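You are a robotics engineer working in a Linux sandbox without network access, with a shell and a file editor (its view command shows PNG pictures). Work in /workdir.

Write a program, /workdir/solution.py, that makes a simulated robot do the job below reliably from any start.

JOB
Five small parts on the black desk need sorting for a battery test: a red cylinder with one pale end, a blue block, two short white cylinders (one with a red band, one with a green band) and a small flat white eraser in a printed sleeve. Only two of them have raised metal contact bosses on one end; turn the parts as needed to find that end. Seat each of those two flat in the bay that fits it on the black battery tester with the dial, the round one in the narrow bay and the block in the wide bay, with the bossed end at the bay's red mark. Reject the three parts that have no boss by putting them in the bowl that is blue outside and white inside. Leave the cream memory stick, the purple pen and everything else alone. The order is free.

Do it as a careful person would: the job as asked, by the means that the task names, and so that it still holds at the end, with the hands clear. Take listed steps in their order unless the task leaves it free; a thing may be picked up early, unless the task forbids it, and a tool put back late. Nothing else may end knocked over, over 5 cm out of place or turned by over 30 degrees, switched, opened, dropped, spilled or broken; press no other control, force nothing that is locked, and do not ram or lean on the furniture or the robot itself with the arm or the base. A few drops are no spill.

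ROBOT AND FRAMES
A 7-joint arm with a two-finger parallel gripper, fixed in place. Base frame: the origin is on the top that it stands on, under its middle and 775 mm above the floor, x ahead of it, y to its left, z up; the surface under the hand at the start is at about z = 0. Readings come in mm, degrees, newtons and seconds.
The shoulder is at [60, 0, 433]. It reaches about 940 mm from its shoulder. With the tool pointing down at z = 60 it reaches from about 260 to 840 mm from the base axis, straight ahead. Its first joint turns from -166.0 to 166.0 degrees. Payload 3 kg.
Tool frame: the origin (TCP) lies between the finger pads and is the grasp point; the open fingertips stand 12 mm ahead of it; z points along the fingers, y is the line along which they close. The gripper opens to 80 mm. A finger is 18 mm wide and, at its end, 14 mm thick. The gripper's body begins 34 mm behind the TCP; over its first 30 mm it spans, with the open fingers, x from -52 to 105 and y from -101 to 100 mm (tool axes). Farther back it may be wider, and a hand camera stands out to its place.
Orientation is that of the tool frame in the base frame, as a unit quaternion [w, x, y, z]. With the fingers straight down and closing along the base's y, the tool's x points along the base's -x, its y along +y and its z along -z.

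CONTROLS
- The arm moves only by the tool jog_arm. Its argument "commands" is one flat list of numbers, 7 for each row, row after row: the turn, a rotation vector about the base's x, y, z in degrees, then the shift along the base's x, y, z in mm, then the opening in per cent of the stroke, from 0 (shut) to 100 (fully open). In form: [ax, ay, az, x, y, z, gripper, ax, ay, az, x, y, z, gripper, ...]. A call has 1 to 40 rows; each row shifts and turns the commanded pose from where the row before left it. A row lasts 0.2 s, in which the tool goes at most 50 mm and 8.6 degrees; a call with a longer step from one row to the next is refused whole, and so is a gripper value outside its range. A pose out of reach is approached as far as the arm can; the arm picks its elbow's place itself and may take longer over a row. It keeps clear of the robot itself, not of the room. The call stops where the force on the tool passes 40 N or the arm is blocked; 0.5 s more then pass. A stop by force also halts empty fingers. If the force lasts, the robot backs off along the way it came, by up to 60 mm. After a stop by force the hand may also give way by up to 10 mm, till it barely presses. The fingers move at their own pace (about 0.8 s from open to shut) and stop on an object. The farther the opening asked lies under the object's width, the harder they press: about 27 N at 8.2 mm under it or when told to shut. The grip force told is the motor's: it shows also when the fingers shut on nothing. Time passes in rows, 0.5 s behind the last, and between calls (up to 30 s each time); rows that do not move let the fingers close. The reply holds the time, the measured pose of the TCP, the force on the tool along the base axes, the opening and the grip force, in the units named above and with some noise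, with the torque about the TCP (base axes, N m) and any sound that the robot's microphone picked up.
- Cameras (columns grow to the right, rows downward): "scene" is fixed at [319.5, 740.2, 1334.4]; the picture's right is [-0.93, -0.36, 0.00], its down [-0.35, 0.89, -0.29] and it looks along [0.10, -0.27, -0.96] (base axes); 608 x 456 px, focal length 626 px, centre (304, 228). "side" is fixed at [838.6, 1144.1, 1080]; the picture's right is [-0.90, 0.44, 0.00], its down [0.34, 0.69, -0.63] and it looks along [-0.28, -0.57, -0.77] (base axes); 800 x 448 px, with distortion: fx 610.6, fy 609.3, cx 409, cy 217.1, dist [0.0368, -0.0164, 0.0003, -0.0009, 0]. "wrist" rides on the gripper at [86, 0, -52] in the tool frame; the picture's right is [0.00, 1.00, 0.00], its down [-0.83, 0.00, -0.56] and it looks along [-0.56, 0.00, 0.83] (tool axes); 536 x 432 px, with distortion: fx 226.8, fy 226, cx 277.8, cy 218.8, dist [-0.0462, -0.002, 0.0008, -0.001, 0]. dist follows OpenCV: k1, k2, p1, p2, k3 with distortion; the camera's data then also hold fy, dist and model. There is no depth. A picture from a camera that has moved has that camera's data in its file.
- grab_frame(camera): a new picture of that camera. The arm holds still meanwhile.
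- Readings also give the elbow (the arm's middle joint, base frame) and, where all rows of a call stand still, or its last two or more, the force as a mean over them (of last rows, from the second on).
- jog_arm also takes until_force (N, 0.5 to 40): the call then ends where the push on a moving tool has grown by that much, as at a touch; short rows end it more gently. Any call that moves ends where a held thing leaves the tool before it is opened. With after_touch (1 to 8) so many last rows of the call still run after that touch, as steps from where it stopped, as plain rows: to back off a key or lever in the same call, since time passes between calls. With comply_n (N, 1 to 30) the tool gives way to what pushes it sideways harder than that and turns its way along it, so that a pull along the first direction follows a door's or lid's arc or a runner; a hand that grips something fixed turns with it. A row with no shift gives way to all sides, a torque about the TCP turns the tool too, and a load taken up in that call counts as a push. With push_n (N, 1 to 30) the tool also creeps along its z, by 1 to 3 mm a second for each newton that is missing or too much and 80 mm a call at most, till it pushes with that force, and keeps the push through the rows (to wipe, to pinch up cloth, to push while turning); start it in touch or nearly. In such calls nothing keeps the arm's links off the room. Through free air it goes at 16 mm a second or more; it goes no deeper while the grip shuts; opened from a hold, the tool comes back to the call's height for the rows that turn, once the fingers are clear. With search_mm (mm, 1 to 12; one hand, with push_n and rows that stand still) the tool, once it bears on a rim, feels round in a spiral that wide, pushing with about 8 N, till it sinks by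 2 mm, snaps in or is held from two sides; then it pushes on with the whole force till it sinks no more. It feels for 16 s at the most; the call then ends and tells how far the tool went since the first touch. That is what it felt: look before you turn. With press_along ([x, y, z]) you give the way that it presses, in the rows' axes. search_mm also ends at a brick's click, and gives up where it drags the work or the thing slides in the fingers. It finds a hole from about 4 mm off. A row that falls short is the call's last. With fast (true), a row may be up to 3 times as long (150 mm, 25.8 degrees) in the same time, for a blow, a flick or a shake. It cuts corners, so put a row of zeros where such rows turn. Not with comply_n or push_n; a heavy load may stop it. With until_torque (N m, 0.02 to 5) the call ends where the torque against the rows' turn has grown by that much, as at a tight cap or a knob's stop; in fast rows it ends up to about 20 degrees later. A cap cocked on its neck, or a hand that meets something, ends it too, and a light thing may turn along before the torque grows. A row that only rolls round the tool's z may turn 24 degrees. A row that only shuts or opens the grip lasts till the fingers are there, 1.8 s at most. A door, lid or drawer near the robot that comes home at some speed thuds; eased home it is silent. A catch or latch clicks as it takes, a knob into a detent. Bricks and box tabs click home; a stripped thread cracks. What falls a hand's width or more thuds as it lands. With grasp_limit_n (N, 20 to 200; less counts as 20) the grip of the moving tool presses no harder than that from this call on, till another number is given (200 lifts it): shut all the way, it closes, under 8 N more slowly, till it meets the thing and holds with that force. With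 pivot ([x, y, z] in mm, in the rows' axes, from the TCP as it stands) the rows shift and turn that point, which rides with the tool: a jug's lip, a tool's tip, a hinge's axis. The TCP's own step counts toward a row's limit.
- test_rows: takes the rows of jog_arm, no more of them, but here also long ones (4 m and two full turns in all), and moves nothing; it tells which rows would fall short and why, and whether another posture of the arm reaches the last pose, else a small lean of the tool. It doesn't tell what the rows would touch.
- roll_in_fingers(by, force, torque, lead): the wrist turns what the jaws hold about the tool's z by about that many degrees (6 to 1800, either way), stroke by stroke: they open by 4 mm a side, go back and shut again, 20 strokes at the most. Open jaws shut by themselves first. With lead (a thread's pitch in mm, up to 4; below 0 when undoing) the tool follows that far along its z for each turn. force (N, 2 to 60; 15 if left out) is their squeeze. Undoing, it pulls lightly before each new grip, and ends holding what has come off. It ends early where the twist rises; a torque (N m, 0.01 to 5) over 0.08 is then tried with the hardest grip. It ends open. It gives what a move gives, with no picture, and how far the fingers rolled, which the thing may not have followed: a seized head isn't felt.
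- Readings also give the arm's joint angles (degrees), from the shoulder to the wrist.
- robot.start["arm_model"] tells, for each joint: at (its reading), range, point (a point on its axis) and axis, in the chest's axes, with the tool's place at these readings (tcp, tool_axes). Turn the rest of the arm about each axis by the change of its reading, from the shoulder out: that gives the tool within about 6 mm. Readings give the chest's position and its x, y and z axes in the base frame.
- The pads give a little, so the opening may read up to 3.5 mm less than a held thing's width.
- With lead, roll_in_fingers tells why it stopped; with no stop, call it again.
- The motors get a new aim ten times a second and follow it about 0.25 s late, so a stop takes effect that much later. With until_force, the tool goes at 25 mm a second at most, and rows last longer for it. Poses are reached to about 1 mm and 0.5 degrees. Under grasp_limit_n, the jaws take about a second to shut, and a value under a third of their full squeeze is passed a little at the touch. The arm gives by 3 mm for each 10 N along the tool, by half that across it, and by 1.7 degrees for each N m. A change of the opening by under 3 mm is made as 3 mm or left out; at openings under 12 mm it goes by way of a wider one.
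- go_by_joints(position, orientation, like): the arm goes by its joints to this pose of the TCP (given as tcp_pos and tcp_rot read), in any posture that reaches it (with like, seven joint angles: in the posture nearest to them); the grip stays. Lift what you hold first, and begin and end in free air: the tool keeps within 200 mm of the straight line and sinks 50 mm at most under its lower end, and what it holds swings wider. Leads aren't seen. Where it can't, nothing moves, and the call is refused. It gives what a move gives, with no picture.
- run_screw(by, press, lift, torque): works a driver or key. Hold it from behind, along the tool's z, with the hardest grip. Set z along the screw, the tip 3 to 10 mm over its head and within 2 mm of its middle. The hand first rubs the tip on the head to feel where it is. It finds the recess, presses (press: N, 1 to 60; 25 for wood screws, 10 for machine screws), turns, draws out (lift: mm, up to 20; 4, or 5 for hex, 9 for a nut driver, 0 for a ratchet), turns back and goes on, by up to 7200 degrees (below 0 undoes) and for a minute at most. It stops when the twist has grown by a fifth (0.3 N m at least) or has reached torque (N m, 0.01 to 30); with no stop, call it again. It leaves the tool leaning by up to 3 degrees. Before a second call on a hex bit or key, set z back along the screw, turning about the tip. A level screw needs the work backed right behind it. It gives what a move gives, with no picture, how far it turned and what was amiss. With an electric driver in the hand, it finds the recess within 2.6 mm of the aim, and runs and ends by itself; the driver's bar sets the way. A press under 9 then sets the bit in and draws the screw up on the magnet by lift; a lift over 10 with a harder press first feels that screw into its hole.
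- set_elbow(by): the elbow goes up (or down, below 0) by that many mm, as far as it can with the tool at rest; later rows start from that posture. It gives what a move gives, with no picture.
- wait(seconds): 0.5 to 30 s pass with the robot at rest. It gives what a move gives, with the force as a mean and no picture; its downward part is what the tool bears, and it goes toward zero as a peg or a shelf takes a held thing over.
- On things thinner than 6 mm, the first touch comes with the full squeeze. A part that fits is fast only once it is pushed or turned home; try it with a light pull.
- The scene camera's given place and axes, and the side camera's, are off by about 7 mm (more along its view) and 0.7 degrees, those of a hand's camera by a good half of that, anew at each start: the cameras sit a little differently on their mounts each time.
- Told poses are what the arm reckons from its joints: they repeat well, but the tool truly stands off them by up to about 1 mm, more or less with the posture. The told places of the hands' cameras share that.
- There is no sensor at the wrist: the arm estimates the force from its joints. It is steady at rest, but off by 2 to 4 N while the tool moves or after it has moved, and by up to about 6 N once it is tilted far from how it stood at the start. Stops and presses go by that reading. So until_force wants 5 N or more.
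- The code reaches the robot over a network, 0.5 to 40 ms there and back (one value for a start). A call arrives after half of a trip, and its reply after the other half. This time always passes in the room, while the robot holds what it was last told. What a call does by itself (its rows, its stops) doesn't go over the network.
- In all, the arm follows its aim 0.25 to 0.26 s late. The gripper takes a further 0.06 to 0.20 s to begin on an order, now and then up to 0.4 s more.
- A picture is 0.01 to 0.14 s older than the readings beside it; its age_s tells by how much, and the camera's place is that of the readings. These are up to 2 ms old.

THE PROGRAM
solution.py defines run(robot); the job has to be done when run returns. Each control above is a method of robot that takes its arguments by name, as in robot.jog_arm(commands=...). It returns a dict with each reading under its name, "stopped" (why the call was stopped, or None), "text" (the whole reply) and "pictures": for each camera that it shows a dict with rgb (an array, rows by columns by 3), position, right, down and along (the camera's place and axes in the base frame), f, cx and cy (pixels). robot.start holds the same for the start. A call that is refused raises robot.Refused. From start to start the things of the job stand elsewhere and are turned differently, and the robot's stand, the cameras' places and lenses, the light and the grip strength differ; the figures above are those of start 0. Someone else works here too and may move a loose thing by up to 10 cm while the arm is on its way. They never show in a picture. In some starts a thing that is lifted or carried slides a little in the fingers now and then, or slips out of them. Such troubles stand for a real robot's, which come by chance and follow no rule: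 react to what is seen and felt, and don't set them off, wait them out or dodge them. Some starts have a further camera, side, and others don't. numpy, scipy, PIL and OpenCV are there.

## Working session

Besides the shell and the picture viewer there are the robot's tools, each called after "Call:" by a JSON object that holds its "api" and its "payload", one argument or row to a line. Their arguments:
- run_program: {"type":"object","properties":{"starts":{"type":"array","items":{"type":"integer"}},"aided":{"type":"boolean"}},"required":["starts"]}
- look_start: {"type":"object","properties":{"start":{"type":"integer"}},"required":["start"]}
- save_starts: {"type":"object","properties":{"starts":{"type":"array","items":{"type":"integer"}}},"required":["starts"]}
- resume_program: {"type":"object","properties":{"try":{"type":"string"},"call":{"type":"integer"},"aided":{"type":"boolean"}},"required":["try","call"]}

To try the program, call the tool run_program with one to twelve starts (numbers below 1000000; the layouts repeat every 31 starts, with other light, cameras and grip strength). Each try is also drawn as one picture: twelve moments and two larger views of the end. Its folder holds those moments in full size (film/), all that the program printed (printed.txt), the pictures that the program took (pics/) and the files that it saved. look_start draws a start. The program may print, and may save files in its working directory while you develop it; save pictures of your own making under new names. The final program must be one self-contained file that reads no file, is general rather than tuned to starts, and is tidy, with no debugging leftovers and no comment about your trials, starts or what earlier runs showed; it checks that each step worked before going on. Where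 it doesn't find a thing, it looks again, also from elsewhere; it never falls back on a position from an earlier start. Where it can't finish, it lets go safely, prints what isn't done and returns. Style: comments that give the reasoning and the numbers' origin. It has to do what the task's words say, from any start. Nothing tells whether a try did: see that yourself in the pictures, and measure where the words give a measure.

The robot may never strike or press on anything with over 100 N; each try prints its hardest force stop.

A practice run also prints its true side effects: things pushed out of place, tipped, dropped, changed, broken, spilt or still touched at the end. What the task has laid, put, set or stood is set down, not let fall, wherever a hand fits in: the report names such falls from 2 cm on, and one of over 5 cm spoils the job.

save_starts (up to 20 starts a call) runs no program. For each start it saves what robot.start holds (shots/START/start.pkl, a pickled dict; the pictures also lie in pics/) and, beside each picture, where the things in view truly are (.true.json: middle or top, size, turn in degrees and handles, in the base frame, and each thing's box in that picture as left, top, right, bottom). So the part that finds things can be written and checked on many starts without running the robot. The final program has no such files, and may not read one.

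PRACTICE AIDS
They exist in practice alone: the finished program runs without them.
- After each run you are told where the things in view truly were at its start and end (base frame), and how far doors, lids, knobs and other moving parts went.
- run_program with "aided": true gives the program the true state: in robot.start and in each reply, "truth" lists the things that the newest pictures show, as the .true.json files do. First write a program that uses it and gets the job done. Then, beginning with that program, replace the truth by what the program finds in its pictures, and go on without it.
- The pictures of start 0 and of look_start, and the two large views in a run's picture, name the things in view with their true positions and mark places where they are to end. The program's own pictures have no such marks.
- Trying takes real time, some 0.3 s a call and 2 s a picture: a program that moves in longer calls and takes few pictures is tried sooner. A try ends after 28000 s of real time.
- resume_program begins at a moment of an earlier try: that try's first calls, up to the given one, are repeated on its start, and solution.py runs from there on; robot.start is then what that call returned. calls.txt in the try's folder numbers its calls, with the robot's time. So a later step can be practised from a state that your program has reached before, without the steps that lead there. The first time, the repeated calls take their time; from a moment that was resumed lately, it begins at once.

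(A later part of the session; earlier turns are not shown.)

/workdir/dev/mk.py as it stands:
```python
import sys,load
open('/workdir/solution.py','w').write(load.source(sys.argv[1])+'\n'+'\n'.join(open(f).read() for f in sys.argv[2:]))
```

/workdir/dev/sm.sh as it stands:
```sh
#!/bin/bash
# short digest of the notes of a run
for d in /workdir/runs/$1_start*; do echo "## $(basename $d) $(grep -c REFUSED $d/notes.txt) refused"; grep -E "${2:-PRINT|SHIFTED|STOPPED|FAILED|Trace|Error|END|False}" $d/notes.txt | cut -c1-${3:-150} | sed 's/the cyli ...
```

Call:
{"api": "run_program", "payload": {
  "starts": [291,322,353,384,307,338,369,400],
  "aided": true
}}

```text
start 291: the program ran to its end; ended at 483 s after 174 calls; force stops 0; side effects: none; picture: runs/047_start291/film.png
truly, at the start (base frame, mm): aa cell middle [314.0, 353.0, 7.0], turned 25.0 degrees; tester cell bay top [222.0, 231.0, 37.0], turned -135.0 degrees; nine volt battery middle [354.0, 252.0, 9.0], turned 65.0 degrees; tester nine volt bay top [171.0, 180.0, 37.0], turned -135.0 degrees; cartridge fuse middle [382.0, 325.0, 5.0], turned -135.0 degrees; cereal bowl middle [417.0, 446.0, 34.0], turned -135.0 degrees; cartridge fuse middle [230.0, 340.0, 5.0], turned -115.0 degrees; eraser middle [426.0, -6.0, 4.0], turned 4.0 degrees; piano a sharp one key middle [-16.0, 658.0, 18.0], slid to -0.0 (shut 0.0, open 9.0); battery tester middle [212.0, 184.0, 23.0], turned -135.0 degrees; piano a one key middle [-6.0, 690.0, 6.0], slid to -0.0 (shut 0.0, open 9.0); piano c sharp two key middle [-57.0, 651.0, 18.0], slid to -0.0 (shut 0.0, open 9.0); piano b one key middle [-33.0, 692.0, 6.0], slid to -0.0 (shut 0.0, open 9.0); piano d sharp two key middle [-84.0, 646.0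, 18.0], slid to -0.0 (shut 0.0, open 9.0); piano c two key middle [-52.0, 687.0, 6.0], slid to -0.0 (shut 0.0, open 9.0); battery tester button middle [215.0, 113.0, 38.0], slid to -0.0 (shut 0.0, open 3.0)
truly, at the end (base frame, mm): aa cell middle [314.0, 353.0, 7.0], turned 25.0 degrees; tester cell bay top [222.0, 231.0, 37.0], turned -135.0 degrees; nine volt battery middle [354.0, 252.0, 9.0], turned 65.0 degrees; tester nine volt bay top [171.0, 180.0, 37.0], turned -135.0 degrees; cartridge fuse middle [382.0, 325.0, 5.0], turned -135.0 degrees; cereal bowl middle [417.0, 446.0, 34.0], turned -135.0 degrees; cartridge fuse middle [230.0, 340.0, 5.0], turned -115.0 degrees; eraser middle [426.0, -4.0, 4.0], turned 1.0 degrees; pen middle [441.0, 248.0, 5.0], turned -129.0 degrees; sticky note middle [484.0, 118.0, 70.0], turned -135.0 degrees; sticky note middle [552.0, 185.0, 62.0], turned -135.0 degrees; sticky note middle [428.0, 62.0, 69.0], turned -135.0 degrees; white charging cord middle [521.0, 247.0, 2.0]; battery tester middle [212.0, 184.0, 23.0], turned -135.0 degrees; battery tester button middle [215.0, 113.0, 38.0], slid to -0.0 (shut 0.0, open 3.0); sticky note middle [672.0, 306.0, 62.0], turned -135.0 degrees
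truly, parts that move: piano a sharp one key slides from 0 (shut) to 9 (open) mm: -0 at the start, -0 to -0 on the way, -0 at the end; piano a one key slides from 0 (shut) to 9 (open) mm: -0 at the start, -0 to -0 on the way, -0 at the end; piano c sharp two key slides from 0 (shut) to 9 (open) mm: -0 at the start, -0 to -0 on the way, -0 at the end; piano b one key slides from 0 (shut) to 9 (open) mm: -0 at the start, -0 to -0 on the way, -0 at the end; piano d sharp two key slides from 0 (shut) to 9 (open) mm: -0 at the start, -0 to -0 on the way, -0 at the end; piano c two key slides from 0 (shut) to 9 (open) mm: -0 at the start, -0 to -0 on the way, -0 at the end; battery tester button slides from 0 (shut) to 3 (open) mm: -0 at the start, -0 to -0 on the way, -0 at the end; middle desk drawer slides from 0 (shut) to 312 (open) mm: 0 at the start, 0 to 0 on the way, 0 at the end

start 322: the program ran to its end; ended at 276 s after 124 calls; force stops 0; side effects: none; picture: runs/047_start322/film.png
truly, at the start (base frame, mm): aa cell middle [314.0, 353.0, 7.0], turned 25.0 degrees; tester cell bay top [222.0, 231.0, 37.0], turned -135.0 degrees; nine volt battery middle [354.0, 251.0, 9.0], turned 65.0 degrees; tester nine volt bay top [171.0, 180.0, 37.0], turned -135.0 degrees; cartridge fuse middle [383.0, 325.0, 5.0], turned -135.0 degrees; cereal bowl middle [417.0, 445.0, 34.0], turned -135.0 degrees; cartridge fuse middle [230.0, 340.0, 5.0], turned -115.0 degrees; eraser middle [426.0, -6.0, 4.0], turned 4.0 degrees; piano a sharp one key middle [-16.0, 658.0, 18.0], slid to -0.0 (shut 0.0, open 9.0); piano c sharp two key middle [-57.0, 651.0, 18.0], slid to -0.0 (shut 0.0, open 9.0); piano d sharp two key middle [-84.0, 646.0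, 18.0], slid to -0.0 (shut 0.0, open 9.0); piano f sharp two key middle [-126.0, 639.0, 18.0], slid to -0.0 (shut 0.0, open 9.0); piano g sharp two key middle [-152.0, 634.0, 18.0], slid to -0.0 (shut 0.0, open 9.0); piano a one key middle [-6.0, 690.0, 6.0], slid to -0.0 (shut 0.0, open 9.0); piano c two key middle [-52.0, 687.0, 6.0], slid to -0.0 (shut 0.0, open 9.0); piano b one key middle [-33.0, 692.0, 6.0], slid to -0.0 (shut 0.0, open 9.0)
truly, at the end (base frame, mm): aa cell middle [222.0, 228.0, 46.0], turned -134.0 degrees; tester cell bay top [222.0, 231.0, 37.0], turned -135.0 degrees; nine volt battery middle [171.0, 180.0, 48.0], turned -134.0 degrees; tester nine volt bay top [171.0, 180.0, 37.0], turned -135.0 degrees; cartridge fuse middle [383.0, 325.0, 5.0], turned -135.0 degrees; cereal bowl middle [417.0, 445.0, 34.0], turned -135.0 degrees; cartridge fuse middle [230.0, 340.0, 5.0], turned -115.0 degrees; eraser middle [420.0, 438.0, 12.0], turned -51.0 degrees; headphones middle [624.0, 497.0, 44.0], turned 177.0 degrees; pen middle [441.0, 248.0, 5.0], turned -129.0 degrees; white charging cord middle [521.0, 246.0, 2.0]; middle desk drawer middle [463.0, 408.0, -89.0], slid to 0.0 (shut 0.0, open 312.0); sticky note middle [552.0, 185.0, 62.0], turned -135.0 degrees; sticky note middle [672.0, 306.0, 62.0], turned -135.0 degrees; sticky note middle [484.0, 117.0, 70.0], turned -135.0 degrees; battery tester middle [212.0, 184.0, 23.0], turned -135.0 degrees
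truly, parts that move: piano a sharp one key slides from 0 (shut) to 9 (open) mm: -0 at the start, -0 to -0 on the way, -0 at the end; piano c sharp two key slides from 0 (shut) to 9 (open) mm: -0 at the start, -0 to -0 on the way, -0 at the end; piano d sharp two key slides from 0 (shut) to 9 (open) mm: -0 at the start, -0 to -0 on the way, -0 at the end; piano f sharp two key slides from 0 (shut) to 9 (open) mm: -0 at the start, -0 to -0 on the way, -0 at the end; piano g sharp two key slides from 0 (shut) to 9 (open) mm: -0 at the start, -0 to -0 on the way, -0 at the end; piano a one key slides from 0 (shut) to 9 (open) mm: -0 at the start, -0 to -0 on the way, -0 at the end; piano c two key slides from 0 (shut) to 9 (open) mm: -0 at the start, -0 to -0 on the way, -0 at the end; piano b one key slides from 0 (shut) to 9 (open) mm: -0 at the start, -0 to -0 on the way, -0 at the end

start 353: the program ran to its end; ended at 279 s after 118 calls; force stops 0; side effects: none; picture: runs/047_start353/film.png
truly, at the start (base frame, mm): aa cell middle [314.0, 353.0, 7.0], turned 25.0 degrees; tester cell bay top [222.0, 231.0, 37.0], turned -135.0 degrees; nine volt battery middle [354.0, 252.0, 9.0], turned 65.0 degrees; tester nine volt bay top [171.0, 180.0, 37.0], turned -135.0 degrees; cartridge fuse middle [382.0, 325.0, 5.0], turned -135.0 degrees; cereal bowl middle [417.0, 446.0, 34.0], turned -135.0 degrees; cartridge fuse middle [230.0, 340.0, 5.0], turned -115.0 degrees; eraser middle [426.0, -6.0, 4.0], turned 4.0 degrees; battery tester middle [212.0, 184.0, 23.0], turned -135.0 degrees; pen middle [441.0, 248.0, 5.0], turned -129.0 degrees; battery tester button middle [215.0, 113.0, 38.0], slid to -0.0 (shut 0.0, open 3.0); white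 charging cord middle [521.0, 247.0, 2.0]; middle desk drawer middle [463.0, 409.0, -89.0], slid to 0.0 (shut 0.0, open 312.0); sticky note middle [552.0, 185.0, 62.0], turned -135.0 degrees; sticky note middle [484.0, 118.0, 70.0], turned -135.0 degrees; computer power button middle [390.0, 6.0, 239.0], slid to -0.0 (shut 0.0, open 3.0)
truly, at the end (base frame, mm): aa cell middle [221.0, 232.0, 46.0], turned -135.0 degrees; tester cell bay top [222.0, 231.0, 37.0], turned -135.0 degrees; nine volt battery middle [170.0, 181.0, 48.0], turned -134.0 degrees; tester nine volt bay top [171.0, 180.0, 37.0], turned -135.0 degrees; cartridge fuse middle [382.0, 325.0, 5.0], turned -135.0 degrees; cereal bowl middle [417.0, 446.0, 34.0], turned -135.0 degrees; cartridge fuse middle [230.0, 340.0, 5.0], turned -115.0 degrees; eraser middle [429.0, 443.0, 12.0], turned -1.0 degrees; headphones middle [624.0, 497.0, 44.0], turned 177.0 degrees; pen middle [441.0, 248.0, 5.0], turned -129.0 degrees; white charging cord middle [521.0, 247.0, 2.0]; middle desk drawer middle [463.0, 409.0, -89.0], slid to 0.0 (shut 0.0, open 312.0); sticky note middle [672.0, 306.0, 62.0], turned -135.0 degrees; sticky note middle [552.0, 185.0, 62.0], turned -135.0 degrees; sticky note middle [745.0, 378.0, 62.0], turned -135.0 degrees; sticky note middle [484.0, 118.0, 70.0], turned -135.0 degrees
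truly, parts that move: battery tester button slides from 0 (shut) to 3 (open) mm: -0 at the start, -0 to -0 on the way, -0 at the end; middle desk drawer slides from 0 (shut) to 312 (open) mm: 0 at the start, 0 to 0 on the way, 0 at the end; computer power button slides from 0 (shut) to 3 (open) mm: -0 at the start, -0 to -0 on the way, -0 at the end; camera record button slides from 0 (shut) to 3 (open) mm: -0 at the start, -0 to -0 on the way, -0 at the end; battery tester needle turns from 0 (shut) to 76 (open) degrees: -0 at the start, -0 to -0 on the way, -0 at the end; right desk drawer slides from 0 (shut) to 312 (open) mm: 0 at the start, 0 to 0 on the way, 0 at the end

start 384: the program ran to its end; ended at 297 s after 129 calls; force stops 0; side effects: none; picture: runs/047_start384/film.png
truly, at the start (base frame, mm): aa cell middle [314.0, 353.0, 7.0], turned 25.0 degrees; tester cell bay top [222.0, 231.0, 37.0], turned -135.0 degrees; nine volt battery middle [354.0, 252.0, 9.0], turned 65.0 degrees; tester nine volt bay top [171.0, 180.0, 37.0], turned -135.0 degrees; cartridge fuse middle [382.0, 325.0, 5.0], turned -135.0 degrees; cereal bowl middle [417.0, 446.0, 34.0], turned -135.0 degrees; cartridge fuse middle [230.0, 340.0, 5.0], turned -115.0 degrees; eraser middle [426.0, -6.0, 4.0], turned 4.0 degrees; computer power button middle [390.0, 6.0, 239.0], slid to -0.0 (shut 0.0, open 3.0); sticky note middle [484.0, 118.0, 70.0], turned -135.0 degrees; sticky note middle [552.0, 185.0, 62.0], turned -135.0 degrees; sticky note middle [428.0, 62.0, 69.0], turned -135.0 degrees; pen middle [441.0, 248.0, 5.0], turned -129.0 degrees; white charging cord middle [521.0, 247.0, 2.0]; battery tester needle middle [266.0, 174.0,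 37.0], turned to -0.0 degrees (shut 0.0, open 76.0); sticky note middle [672.0, 306.0, 62.0], turned -135.0 degrees
truly, at the end (base frame, mm): aa cell middle [224.0, 230.0, 46.0], turned -135.0 degrees; tester cell bay top [222.0, 231.0, 37.0], turned -135.0 degrees; nine volt battery middle [171.0, 181.0, 48.0], turned -134.0 degrees; tester nine volt bay top [171.0, 180.0, 37.0], turned -135.0 degrees; cartridge fuse middle [382.0, 325.0, 5.0], turned -135.0 degrees; cereal bowl middle [417.0, 446.0, 34.0], turned -135.0 degrees; cartridge fuse middle [230.0, 340.0, 5.0], turned -115.0 degrees; eraser middle [426.0, 458.0, 12.0], turned 37.0 degrees; headphones middle [624.0, 497.0, 44.0], turned 177.0 degrees; pen middle [441.0, 248.0, 5.0], turned -129.0 degrees; middle desk drawer middle [463.0, 409.0, -89.0], slid to 0.0 (shut 0.0, open 312.0); white charging cord middle [521.0, 247.0, 2.0]; sticky note middle [552.0, 185.0, 62.0], turned -135.0 degrees; sticky note middle [672.0, 306.0, 62.0], turned -135.0 degrees; battery tester middle [212.0, 184.0, 23.0], turned -135.0 degrees; sticky note middle [484.0, 118.0, 70.0], turned -135.0 degrees
truly, parts that move: computer power button slides from 0 (shut) to 3 (open) mm: -0 at the start, -0 to -0 on the way, -0 at the end; battery tester needle turns from 0 (shut) to 76 (open) degrees: -0 at the start, -0 to -0 on the way, -0 at the end; battery tester button slides from 0 (shut) to 3 (open) mm: -0 at the start, -0 to -0 on the way, -0 at the end; camera record button slides from 0 (shut) to 3 (open) mm: -0 at the start, -0 to -0 on the way, -0 at the end; middle desk drawer slides from 0 (shut) to 312 (open) mm: 0 at the start, 0 to 0 on the way, 0 at the end; right desk drawer slides from 0 (shut)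 to 312 (open) mm: 0 at the start, 0 to 0 on the way, 0 at the end

start 307: the program ran to its end; ended at 322 s after 136 calls; force stops 0; side effects: none; picture: runs/047_start307/film.png
truly, at the start (base frame, mm): aa cell middle [314.0, 353.0, 7.0], turned 25.0 degrees; tester cell bay top [222.0, 231.0, 37.0], turned -135.0 degrees; nine volt battery middle [354.0, 251.0, 9.0], turned 65.0 degrees; tester nine volt bay top [171.0, 180.0, 37.0], turned -135.0 degrees; cartridge fuse middle [383.0, 325.0, 5.0], turned -135.0 degrees; cereal bowl middle [417.0, 445.0, 34.0], turned -135.0 degrees; cartridge fuse middle [230.0, 340.0, 5.0], turned -115.0 degrees; eraser middle [425.0, -2.0, 4.0], turned -104.0 degrees; piano a sharp one key middle [-16.0, 658.0, 18.0], slid to -0.0 (shut 0.0, open 9.0); piano c sharp two key middle [-57.0, 651.0, 18.0], slid to -0.0 (shut 0.0, open 9.0); piano d sharp two key middle [-84.0, 646.0, 18.0], slid to -0.0 (shut 0.0, open 9.0); piano a one key middle [-6.0, 690.0, 6.0], slid to -0.0 (shut 0.0, open 9.0); piano b one key middle [-33.0, 692.0, 6.0], slid to -0.0 (shut 0.0, open 9.0); piano c two key middle [-52.0, 687.0, 6.0], slid to -0.0 (shut 0.0, open 9.0); piano f sharp two key middle [-126.0, 639.0, 18.0], slid to -0.0 (shut 0.0, open 9.0); piano d two key middle [-77.0, 683.0, 6.0], slid to -0.0 (shut 0.0, open 9.0)
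truly, at the end (base frame, mm): aa cell middle [222.0, 230.0, 46.0], turned -135.0 degrees; tester cell bay top [222.0, 231.0, 37.0], turned -135.0 degrees; nine volt battery middle [172.0, 179.0, 48.0], turned -134.0 degrees; tester nine volt bay top [171.0, 180.0, 37.0], turned -135.0 degrees; cartridge fuse middle [383.0, 325.0, 5.0], turned -135.0 degrees; cereal bowl middle [417.0, 445.0, 34.0], turned -135.0 degrees; cartridge fuse middle [230.0, 340.0, 5.0], turned -115.0 degrees; eraser middle [415.0, 448.0, 12.0], turned -177.0 degrees; pen middle [441.0, 248.0, 5.0], turned -129.0 degrees; battery tester middle [212.0, 184.0, 23.0], turned -135.0 degrees; headphones middle [624.0, 497.0, 44.0], turned 177.0 degrees
truly, parts that move: piano a sharp one key slides from 0 (shut) to 9 (open) mm: -0 at the start, -0 to -0 on the way, -0 at the end; piano c sharp two key slides from 0 (shut) to 9 (open) mm: -0 at the start, -0 to -0 on the way, -0 at the end; piano d sharp two key slides from 0 (shut) to 9 (open) mm: -0 at the start, -0 to -0 on the way, -0 at the end; piano a one key slides from 0 (shut) to 9 (open) mm: -0 at the start, -0 to -0 on the way, -0 at the end; piano b one key slides from 0 (shut) to 9 (open) mm: -0 at the start, -0 to -0 on the way, -0 at the end; piano c two key slides from 0 (shut) to 9 (open) mm: -0 at the start, -0 to -0 on the way, -0 at the end; piano f sharp two key slides from 0 (shut) to 9 (open) mm: -0 at the start, -0 to -0 on the way, -0 at the end; piano d two key slides from 0 (shut) to 9 (open) mm: -0 at the start, -0 to -0 on the way, -0 at the end

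start 338: the program ran to its end; ended at 373 s after 150 calls; force stops 0; side effects: none; picture: runs/047_start338/film.png
truly, at the start (base frame, mm): aa cell middle [314.0, 353.0, 7.0], turned 25.0 degrees; tester cell bay top [222.0, 231.0, 37.0], turned -135.0 degrees; nine volt battery middle [354.0, 252.0, 9.0], turned 65.0 degrees; tester nine volt bay top [171.0, 180.0, 37.0], turned -135.0 degrees; cartridge fuse middle [382.0, 325.0, 5.0], turned -135.0 degrees; cereal bowl middle [417.0, 446.0, 34.0], turned -135.0 degrees; cartridge fuse middle [230.0, 340.0, 5.0], turned -115.0 degrees; eraser middle [425.0, -2.0, 4.0], turned -104.0 degrees; computer power button middle [390.0, 6.0, 239.0], slid to -0.0 (shut 0.0, open 3.0); sticky note middle [428.0, 62.0, 69.0], turned -135.0 degrees; right speaker middle [284.0, -202.0, 193.0], turned -155.0 degrees; sticky note middle [484.0, 118.0, 70.0], turned -135.0 degrees; battery tester button middle [215.0, 113.0, 38.0], slid to -0.0 (shut 0.0, open 3.0); camera record button middle [239.0, -31.0, 45.0], slid to -0.0 (shut 0.0, open 3.0); pocket camera middle [244.0, -18.0, 21.0], turned -129.0 degrees; battery tester middle [212.0, 184.0, 23.0], turned -135.0 degrees
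truly, at the end (base frame, mm): aa cell middle [224.0, 229.0, 46.0], turned -135.0 degrees; tester cell bay top [222.0, 231.0, 37.0], turned -135.0 degrees; nine volt battery middle [171.0, 180.0, 48.0], turned -135.0 degrees; tester nine volt bay top [171.0, 180.0, 37.0], turned -135.0 degrees; cartridge fuse middle [382.0, 325.0, 5.0], turned -135.0 degrees; cereal bowl middle [417.0, 446.0, 34.0], turned -135.0 degrees; cartridge fuse middle [230.0, 340.0, 5.0], turned -115.0 degrees; eraser middle [413.0, 451.0, 12.0], turned -52.0 degrees; pen middle [441.0, 248.0, 5.0], turned -129.0 degrees; headphones middle [624.0, 497.0, 44.0], turned 177.0 degrees; white charging cord middle [519.0, 245.0, 2.0]; battery tester middle [212.0, 184.0, 23.0], turned -135.0 degrees; middle desk drawer middle [463.0, 409.0, -89.0], slid to 0.0 (shut 0.0, open 312.0); sticky note middle [552.0, 185.0, 62.0], turned -135.0 degrees; sticky note middle [484.0, 118.0, 70.0], turned -135.0 degrees; sticky note middle [672.0, 306.0, 62.0], turned -135.0 degrees
truly, parts that move: computer power button slides from 0 (shut) to 3 (open) mm: -0 at the start, -0 to -0 on the way, -0 at the end; battery tester button slides from 0 (shut) to 3 (open) mm: -0 at the start, -0 to -0 on the way, -0 at the end; camera record button slides from 0 (shut) to 3 (open) mm: -0 at the start, -0 to -0 on the way, -0 at the end; battery tester needle turns from 0 (shut) to 76 (open) degrees: -0 at the start, -0 to -0 on the way, -0 at the end; middle desk drawer slides from 0 (shut) to 312 (open) mm: 0 at the start, 0 to 0 on the way, 0 at the end; interface line input button slides from 0 (shut) to 3 (open) mm: -0 at the start, -0 to -0 on the way, -0 at the end; piano a sharp one key slides from 0 (shut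) to 9 (open) mm: -0 at the start, -0 to -0 on the way, -0 at the end; piano a one key slides from 0 (shut) to 9 (open) mm: -0 at the start, -0 to -0 on the way, -0 at the end

start 369: the program ran to its end; ended at 805 s after 255 calls; force stops 0; side effects: none; picture: runs/047_start369/film.png
truly, at the start (base frame, mm): aa cell middle [314.0, 353.0, 7.0], turned 25.0 degrees; tester cell bay top [222.0, 231.0, 37.0], turned -135.0 degrees; nine volt battery middle [354.0, 252.0, 9.0], turned 65.0 degrees; tester nine volt bay top [171.0, 180.0, 37.0], turned -135.0 degrees; cartridge fuse middle [382.0, 325.0, 5.0], turned -135.0 degrees; cereal bowl middle [417.0, 446.0, 34.0], turned -135.0 degrees; cartridge fuse middle [230.0, 340.0, 5.0], turned -115.0 degrees; eraser middle [425.0, -2.0, 4.0], turned -104.0 degrees; computer power button middle [390.0, 6.0, 239.0], slid to -0.0 (shut 0.0, open 3.0); sticky note middle [428.0, 62.0, 69.0], turned -135.0 degrees; sticky note middle [484.0, 118.0, 70.0], turned -135.0 degrees; sticky note middle [552.0, 185.0, 62.0], turned -135.0 degrees; battery tester button middle [215.0, 113.0, 38.0], slid to -0.0 (shut 0.0, open 3.0); pen middle [441.0, 248.0, 5.0], turned -129.0 degrees; battery tester middle [212.0, 184.0, 23.0], turned -135.0 degrees; camera record button middle [239.0, -31.0, 45.0], slid to -0.0 (shut 0.0, open 3.0)
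truly, at the end (base frame, mm): aa cell middle [225.0, 230.0, 46.0], turned -135.0 degrees; tester cell bay top [222.0, 231.0, 37.0], turned -135.0 degrees; nine volt battery middle [172.0, 181.0, 48.0], turned -135.0 degrees; tester nine volt bay top [171.0, 180.0, 37.0], turned -135.0 degrees; cartridge fuse middle [382.0, 325.0, 5.0], turned -135.0 degrees; cereal bowl middle [417.0, 446.0, 34.0], turned -135.0 degrees; cartridge fuse middle [230.0, 340.0, 5.0], turned -115.0 degrees; eraser middle [425.0, 438.0, 15.0], turned -97.0 degrees; pen middle [441.0, 248.0, 5.0], turned -129.0 degrees; sticky note middle [484.0, 118.0, 70.0], turned -135.0 degrees; sticky note middle [552.0, 185.0, 62.0], turned -135.0 degrees; sticky note middle [428.0, 62.0, 69.0], turned -135.0 degrees; battery tester middle [212.0, 184.0, 23.0], turned -135.0 degrees; white charging cord middle [521.0, 247.0, 2.0]; battery tester button middle [215.0, 113.0, 38.0], slid to -0.0 (shut 0.0, open 3.0); sticky note middle [672.0, 306.0, 62.0], turned -135.0 degrees
truly, parts that move: computer power button slides from 0 (shut) to 3 (open) mm: -0 at the start, -0 to -0 on the way, -0 at the end; battery tester button slides from 0 (shut) to 3 (open) mm: -0 at the start, -0 to -0 on the way, -0 at the end; camera record button slides from 0 (shut) to 3 (open) mm: -0 at the start, -0 to -0 on the way, -0 at the end; battery tester needle turns from 0 (shut) to 76 (open) degrees: -0 at the start, -0 to -0 on the way, -0 at the end; right desk drawer slides from 0 (shut) to 312 (open) mm: 0 at the start, 0 to 0 on the way, 0 at the end; middle desk drawer slides from 0 (shut) to 312 (open) mm: 0 at the start, 0 to 0 on the way, 0 at the end; piano a sharp one key slides from 0 (shut) to 9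 (open) mm: -0 at the start, -0 to -0 on the way, -0 at the end; piano a one key slides from 0 (shut) to 9 (open) mm: -0 at the start, -0 to -0 on the way, -0 at the end

start 400: the program ran to its end; ended at 313 s after 134 calls; force stops 0; side effects: none; picture: runs/047_start400/film.png
truly, at the start (base frame, mm): aa cell middle [314.0, 353.0, 7.0], turned 25.0 degrees; tester cell bay top [222.0, 231.0, 37.0], turned -135.0 degrees; nine volt battery middle [354.0, 252.0, 9.0], turned 65.0 degrees; tester nine volt bay top [171.0, 180.0, 37.0], turned -135.0 degrees; cartridge fuse middle [382.0, 325.0, 5.0], turned -135.0 degrees; cereal bowl middle [417.0, 446.0, 34.0], turned -135.0 degrees; cartridge fuse middle [230.0, 340.0, 5.0], turned -115.0 degrees; eraser middle [425.0, -2.0, 4.0], turned -104.0 degrees; pen middle [441.0, 248.0, 5.0], turned -129.0 degrees; sticky note middle [552.0, 185.0, 62.0], turned -135.0 degrees; white charging cord middle [521.0, 247.0, 2.0]; battery tester middle [212.0, 184.0, 23.0], turned -135.0 degrees; sticky note middle [484.0, 118.0, 70.0], turned -135.0 degrees; computer power button middle [390.0, 6.0, 239.0], slid to -0.0 (shut 0.0, open 3.0); headphones middle [624.0, 497.0, 44.0], turned 177.0 degrees; battery tester button middle [215.0, 113.0, 38.0], slid to -0.0 (shut 0.0, open 3.0)
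truly, at the end (base frame, mm): aa cell middle [224.0, 231.0, 46.0], turned -133.0 degrees; tester cell bay top [222.0, 231.0, 37.0], turned -135.0 degrees; nine volt battery middle [172.0, 180.0, 48.0], turned -135.0 degrees; tester nine volt bay top [171.0, 180.0, 37.0], turned -135.0 degrees; cartridge fuse middle [382.0, 325.0, 5.0], turned -135.0 degrees; cereal bowl middle [417.0, 446.0, 34.0], turned -135.0 degrees; cartridge fuse middle [230.0, 340.0, 5.0], turned -115.0 degrees; eraser middle [430.0, 439.0, 12.0], turned -26.0 degrees; headphones middle [624.0, 497.0, 44.0], turned 177.0 degrees; pen middle [441.0, 248.0, 5.0], turned -129.0 degrees; middle desk drawer middle [463.0, 409.0, -89.0], slid to 0.0 (shut 0.0, open 312.0); white charging cord middle [521.0, 247.0, 2.0]; sticky note middle [672.0, 306.0, 62.0], turned -135.0 degrees; sticky note middle [552.0, 185.0, 62.0], turned -135.0 degrees; battery tester middle [212.0, 184.0, 23.0], turned -135.0 degrees
truly, parts that move: computer power button slides from 0 (shut) to 3 (open) mm: -0 at the start, -0 to -0 on the way, -0 at the end; battery tester button slides from 0 (shut) to 3 (open) mm: -0 at the start, -0 to -0 on the way, -0 at the end; battery tester needle turns from 0 (shut) to 76 (open) degrees: -0 at the start, -0 to -0 on the way, -0 at the end; camera record button slides from 0 (shut) to 3 (open) mm: -0 at the start, -0 to -0 on the way, -0 at the end; middle desk drawer slides from 0 (shut) to 312 (open) mm: 0 at the start, 0 to 0 on the way, 0 at the end; piano a one key slides from 0 (shut) to 9 (open) mm: -0 at the start, -0 to -0 on the way, -0 at the end; right desk drawer slides from 0 (shut) to 312 (open) mm: 0 at the start, 0 to 0 on the way, 0 at the end
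```

```bash
cd /workdir/dev; python3 mk.py 99; ./sm.sh 047 "PRINT Tr|SHIFTED|STOPPED|FAILED|Trace|Error|False|pick x|drift|fit_notes|missing" 170
```

```text
## 047_start291 0 refused
[15|24s] fit_notes #8 doubt 0.0 end [-0.5 -7.5] -1.3deg
[19|52s] measure_on_level False  clutter 0
[32|110s] drift #11 moved 0.9 unseen 0 err [ 0.6  0.5 -0.5] -0deg tilt 0
[34|112s] STOPPED jog_arm  5  [-0.6, -3.7, -3.1] [457.8, -8.5, 35.0]
[35|113s] jog missing 2.5
[36|114s] STOPPED jog_arm  2  [0.9, -5.2, -1.3] [456.4, -9.3, 34.2]
[37|115s] STOPPED jog_arm  3  [1.8, -8.1, -1.1] [457.1, -9.8, 34.6]
[37|115s] jog missing 27.5
[38|116s] jog missing 2.7
[38|116s]  the eraser: the fingers came down on something.
[55|158s]  the eraser: it is not where it was.
[62|170s] measure_on_level False  clutter 657
[65|180s] measure_on_level False  clutter 657
[77|226s] drift #17 moved 0.0 unseen 2 err [ 0.8  0.7 -0.5] -1deg tilt 0
[80|229s] STOPPED jog_arm  6  [-2.4, -3.0, -0.9] [426.9, -10.9, 24.4]
[81|230s] STOPPED jog_arm  3  [-2.3, -2.0, -0.8] [426.6, -10.5, 23.9]
[81|230s] jog missing 7.8
[82|231s] jog missing 1.4
[82|231s]  the eraser: the fingers came down on something.
[95|273s] drift #19 moved 0.0 unseen 3 err [-0.7  0.9 -0.5] -0deg tilt 0
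[98|276s] STOPPED jog_arm  5  [-1.7, 0.2, 1.6] [429.9, -12.4, 28.3]
[99|277s] STOPPED jog_arm  2  [-2.1, -0.4, 1.0] [430.2, -11.9, 28.4]
[99|277s] jog missing 12.4
[100|278s]  the eraser: the fingers came down on something.
[109|315s] drift #21 moved 0.0 unseen 4 err [-0.5  0.5 -0.5] -0deg tilt 0
[112|318s] STOPPED jog_arm  5  [-2.3, -1.8, 1.2] [429.5, -11.4, 27.5]
[113|319s] SHIFTED memory stick [392.0, -42.0, 7.0] [391.0, -39.0, 7.0] -115.0 -114.0
[113|319s] STOPPED jog_arm  3  [-3.2, -0.9, 0.9] [428.8, -10.3, 27.3]
[113|319s] jog missing 10.2
[114|320s]  the eraser: the fingers came down on something.
[121|352s] drift #23 moved 0.0 unseen 5 err [ 0.1  1.2 -0.5] -1deg tilt 0
[124|355s] STOPPED jog_arm  4  [-1.4, -0.9, 0.6] [439.2, -10.6, 28.0]
[125|356s] STOPPED jog_arm  2  [-2.0, -0.7, 1.4] [439.3, -10.5, 27.9]
[125|356s] jog missing 11.8
[126|357s]  the eraser: the fingers came down on something.
[134|392s] drift #25 moved 0.0 unseen 6 err [ 0.2  0.9 -0.5] -1deg tilt 0
[137|395s] SHIFTED memory stick [391.0, -39.0, 7.0] [390.0, -36.0, 8.0] -114.0 -114.0
[137|395s] STOPPED jog_arm  6  [-1.8, -1.5, -0.3] [429.7, -10.1, 27.5]
[138|396s] STOPPED jog_arm  3  [-1.9, -1.9, -0.7] [429.8, -10.2, 27.6]
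[138|396s] jog missing 10.5
[139|397s]  the eraser: the fingers came down on something.
[147|425s] drift #27 moved 0.0 unseen 7 err [-0.2  1.1 -0.5] -1deg tilt 0
[150|428s] STOPPED jog_arm  5  [-1.0, -0.3, 1.0] [428.4, -15.2, 27.8]
[151|429s] STOPPED jog_arm  2  [-1.7, -0.1, 0.5] [428.5, -15.2, 27.8]
[151|429s] jog missing 11.4
[152|430s]  the eraser: the fingers came down on something.
[159|461s] drift #29 moved 0.0 unseen 8 err [ 0.2  0.8 -0.5] -1deg tilt 0
[162|464s] SHIFTED memory stick [390.0, -36.0, 8.0] [389.0, -34.0, 7.0] -114.0 -113.0
[162|464s] STOPPED jog_arm  5  [-2.2, -0.8, 1.4] [429.4, -15.1, 28.2]
[163|465s] SHIFTED memory stick [389.0, -34.0, 7.0] [389.0, -32.0, 7.0] -113.0 -113.0
[163|465s] STOPPED jog_arm  3  [-3.0, 0.0, 1.4] [429.3, -14.4, 28.3]
[163|465s] jog missing 12.5
[164|466s]  the eraser: the fingers came down on something.
## 047_start307 0 refused
[15|21s] fit_notes #8 doubt 0.0 end [-0.6 -1.6] -0.2deg
[18|42s] measure_on_level False  clutter 0
[36|93s] drift #11 moved 0.0 unseen 0 err [-0.3 -0.3 -0.5] -1deg tilt 0
[39|96s] jog missing 1.3
[41|101s] pick x [-180.   -22.6   -2.1   -0.4    5.8   -0.5] gap 6 width 11.9
[68|184s] drift #15 moved 0.4 unseen 0 err [-0.5 -0.9  0. ] 0deg tilt 90
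[73|191s] pick x [-26.9   0.1] gap 25 width 12.3
[93|241s] drift #20 moved 0.1 unseen 0 err [-0.4  0.6 -0.5] -0deg tilt 90
[98|252s] pick x [-1.8 -1.6] gap 25 width 24.9
[106|270s] STOPPED jog_arm  5  [1.2, -1.5, 0.6] [184.2, 171.8, 68.6]
[107|272s] STOPPED jog_arm  2  [0.1, -0.3, -0.2] [182.9, 171.6, 68.8]
[107|272s] jog missing 2.9
[115|284s] STOPPED jog_arm  5  [0.3, -0.5, -0.5] [183.3, 172.4, 68.7]
[116|285s] jog missing 2.4
[118|287s] jog missing 3.0
## 047_start322 0 refused
[17|28s] fit_notes #8 doubt 0.0 end [ 0.5 -1.6] -0.4deg
[21|58s] measure_on_level False  clutter 0
[36|99s] drift #11 moved 0.0 unseen 0 err [ 0.2  0.5 -0.5] -0deg tilt 0
[41|108s] pick x [171.4  54.    2.5   0.5   5.5  -0.2] gap 4 width 12.3
[66|166s] drift #15 moved 0.3 unseen 0 err [-0.8 -0.7  0. ] -0deg tilt 90
[71|173s] jog missing 1.4
[71|173s] pick x [-24.2  -1.1] gap 25 width 12.6
[90|217s] drift #20 moved 0.0 unseen 0 err [ 0.4  0.4 -0.5] -0deg tilt 90
[95|223s] pick x [-0.  -5.4] gap 25 width 24.9
## 047_start338 0 refused
[18|26s] fit_notes #8 doubt 0.0 end [ 0.7 -2.5] -0.4deg
[30|87s]  the eraser: it is not where it was.
[40|126s] drift #12 moved 0.0 unseen 2 err [ 0.2 -0.3 -0.5] -1deg tilt 0
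[43|129s] jog missing 2.0
[45|139s] pick x [-161.2  -33.6   -4.1    0.5    6.8   -0.3] gap 5 width 12.2
[54|159s] STOPPED go_by_joints the held thing left the tool; the comman [0.5, 0.5, 0.8] [445.8, 151.3, 539.7]
[54|159s]  the eraser: it slipped out of the fingers.
[58|174s] measure_on_level False  clutter 490
[64|192s] measure_on_level False  clutter 490
[70|218s] drift #17 moved 0.0 unseen 0 err [ 1.  -0.2 -0.5] -0deg tilt 0
[75|226s] pick x [-156.2   37.7   -1.9    0.6    6.4    0. ] gap 25 width 12.6
[93|266s] drift #21 moved 0.1 unseen 0 err [ 0.1 -0.8  0. ] 0deg tilt 90
[98|273s] pick x [-25.1   0.2] gap 25 width 12.6
[118|316s] drift #26 moved 0.1 unseen 0 err [ 0.7 -0.9 -0.5] -1deg tilt 90
[123|322s] pick x [-0.  -6.5] gap 25 width 24.8
## 047_start353 0 refused
[16|25s] fit_notes #8 doubt 0.0 end [ 0.2 -1.9] -0.4deg
[34|98s] drift #10 moved 0.2 unseen 0 err [-0.2  0.3 -0.5] 0deg tilt 0
[39|106s] pick x [173.9  53.5   0.3   0.6   5.7  -0.2] gap 5 width 12.5
[63|168s] drift #14 moved 0.4 unseen 0 err [-0.  -0.7  0. ] 0deg tilt 90
[68|175s] pick x [-26.7  -1. ] gap 25 width 12.6
[88|226s] drift #19 moved 0.4 unseen 0 err [ 0.6 -0.9 -0.5] 0deg tilt 90
[93|232s] pick x [-1.4  5. ] gap 25 width 25.1
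## 047_start369 0 refused
[16|22s] fit_notes #8 doubt 0.0 end [-1.  -2.5] -0.6deg
[26|72s] measure_on_level False  clutter 0
[57|176s] drift #16 moved 0.2 unseen 0 err [-0.2  0.  -0.5] -1deg tilt 0
[62|184s] pick x [174.1 -21.8  -5.1  -0.6   5.8   0.1] gap 5 width 11.9
[74|231s] STOPPED go_by_joints the held thing left the tool; the comman [1.6, 1.4, 0.6] [469.1, 481.7, 161.7]
[74|231s]  the eraser: it slipped out of the fingers.
[82|267s] measure_on_level False  clutter 451
[85|276s] measure_on_level False  clutter 451
[93|306s] measure_on_level False  clutter 451
[118|407s]  the eraser: it was not found.
[122|416s] measure_on_level False  clutter 451
[134|454s] measure_on_level False  clutter 451
[158|554s] measure_on_level False  clutter 451
[174|631s] measure_on_level False  clutter 451
[183|656s]  the eraser: it was not found.
[195|694s] drift #61 moved 0.0 unseen 0 err [-0.4  0.2  0. ] 0deg tilt 90
[200|701s] pick x [-28.4  -0.7] gap 25 width 12.3
[220|742s] drift #66 moved 0.4 unseen 0 err [ 0.8 -0.3 -0.5] -0deg tilt 90
[223|745s] jog missing 1.5
[225|749s] pick x [-1.4 -7.4] gap 25 width 24.9
[240|779s] is_seated False ends [ 0.4 -1.6  1.2  0.4 -2.3 -0.5] true (([ 0. , -1.4,  9. ]), 0, 90, [39.0, 56.0])
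## 047_start384 0 refused
[16|23s] fit_notes #8 doubt 0.0 end [-1.7 -3.6] -0.5deg
[22|58s] measure_on_level False  clutter 0
[38|110s] drift #13 moved 0.2 unseen 0 err [-0.7  1.  -0.5] 1deg tilt 0
[43|118s] pick x [169.5  53.8   4.1   0.6   6.    0.1] gap 4 width 12.4
[71|185s] drift #17 moved 0.6 unseen 0 err [-0.3 -1.   0. ] 0deg tilt 90
[76|193s] pick x [-26.7  -1.1] gap 25 width 12.6
[96|241s] drift #22 moved 0.0 unseen 0 err [-0.1 -0.2 -0.5] 0deg tilt 90
[101|248s] pick x [-1.5  0.1] gap 24 width 25.1
## 047_start400 0 refused
[15|22s] fit_notes #8 doubt 0.0 end [-0.5 -2. ] -0.1deg
[17|46s] measure_on_level False  clutter 0
[35|94s]  the eraser: it is not where it was.
[45|135s] drift #13 moved 0.0 unseen 2 err [ 0.  -1.2 -0.5] -0deg tilt 0
[48|139s] STOPPED jog_arm  7  [-0.7, -2.2, -0.9] [426.5, -2.9, 21.5]
[49|140s] STOPPED jog_arm  2  [0.9, -4.0, -0.7] [426.6, -2.7, 20.7]
[49|140s] jog missing 3.7
[51|144s] jog missing 1.4
[51|144s] pick x [ 16.1 -33.8  -4.3  -0.5   4.9   0.1] gap 3 width 11.7
[77|201s] drift #17 moved 0.1 unseen 0 err [-0.1 -1.3  0. ] 0deg tilt 90
[82|208s] pick x [-24.9  -0.2] gap 25 width 12.4
[102|254s] drift #22 moved 0.1 unseen 0 err [ 0.  -0.4 -0.5] 0deg tilt 90
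[107|265s] pick x [-1.9  7.5] gap 25 width 24.8
```

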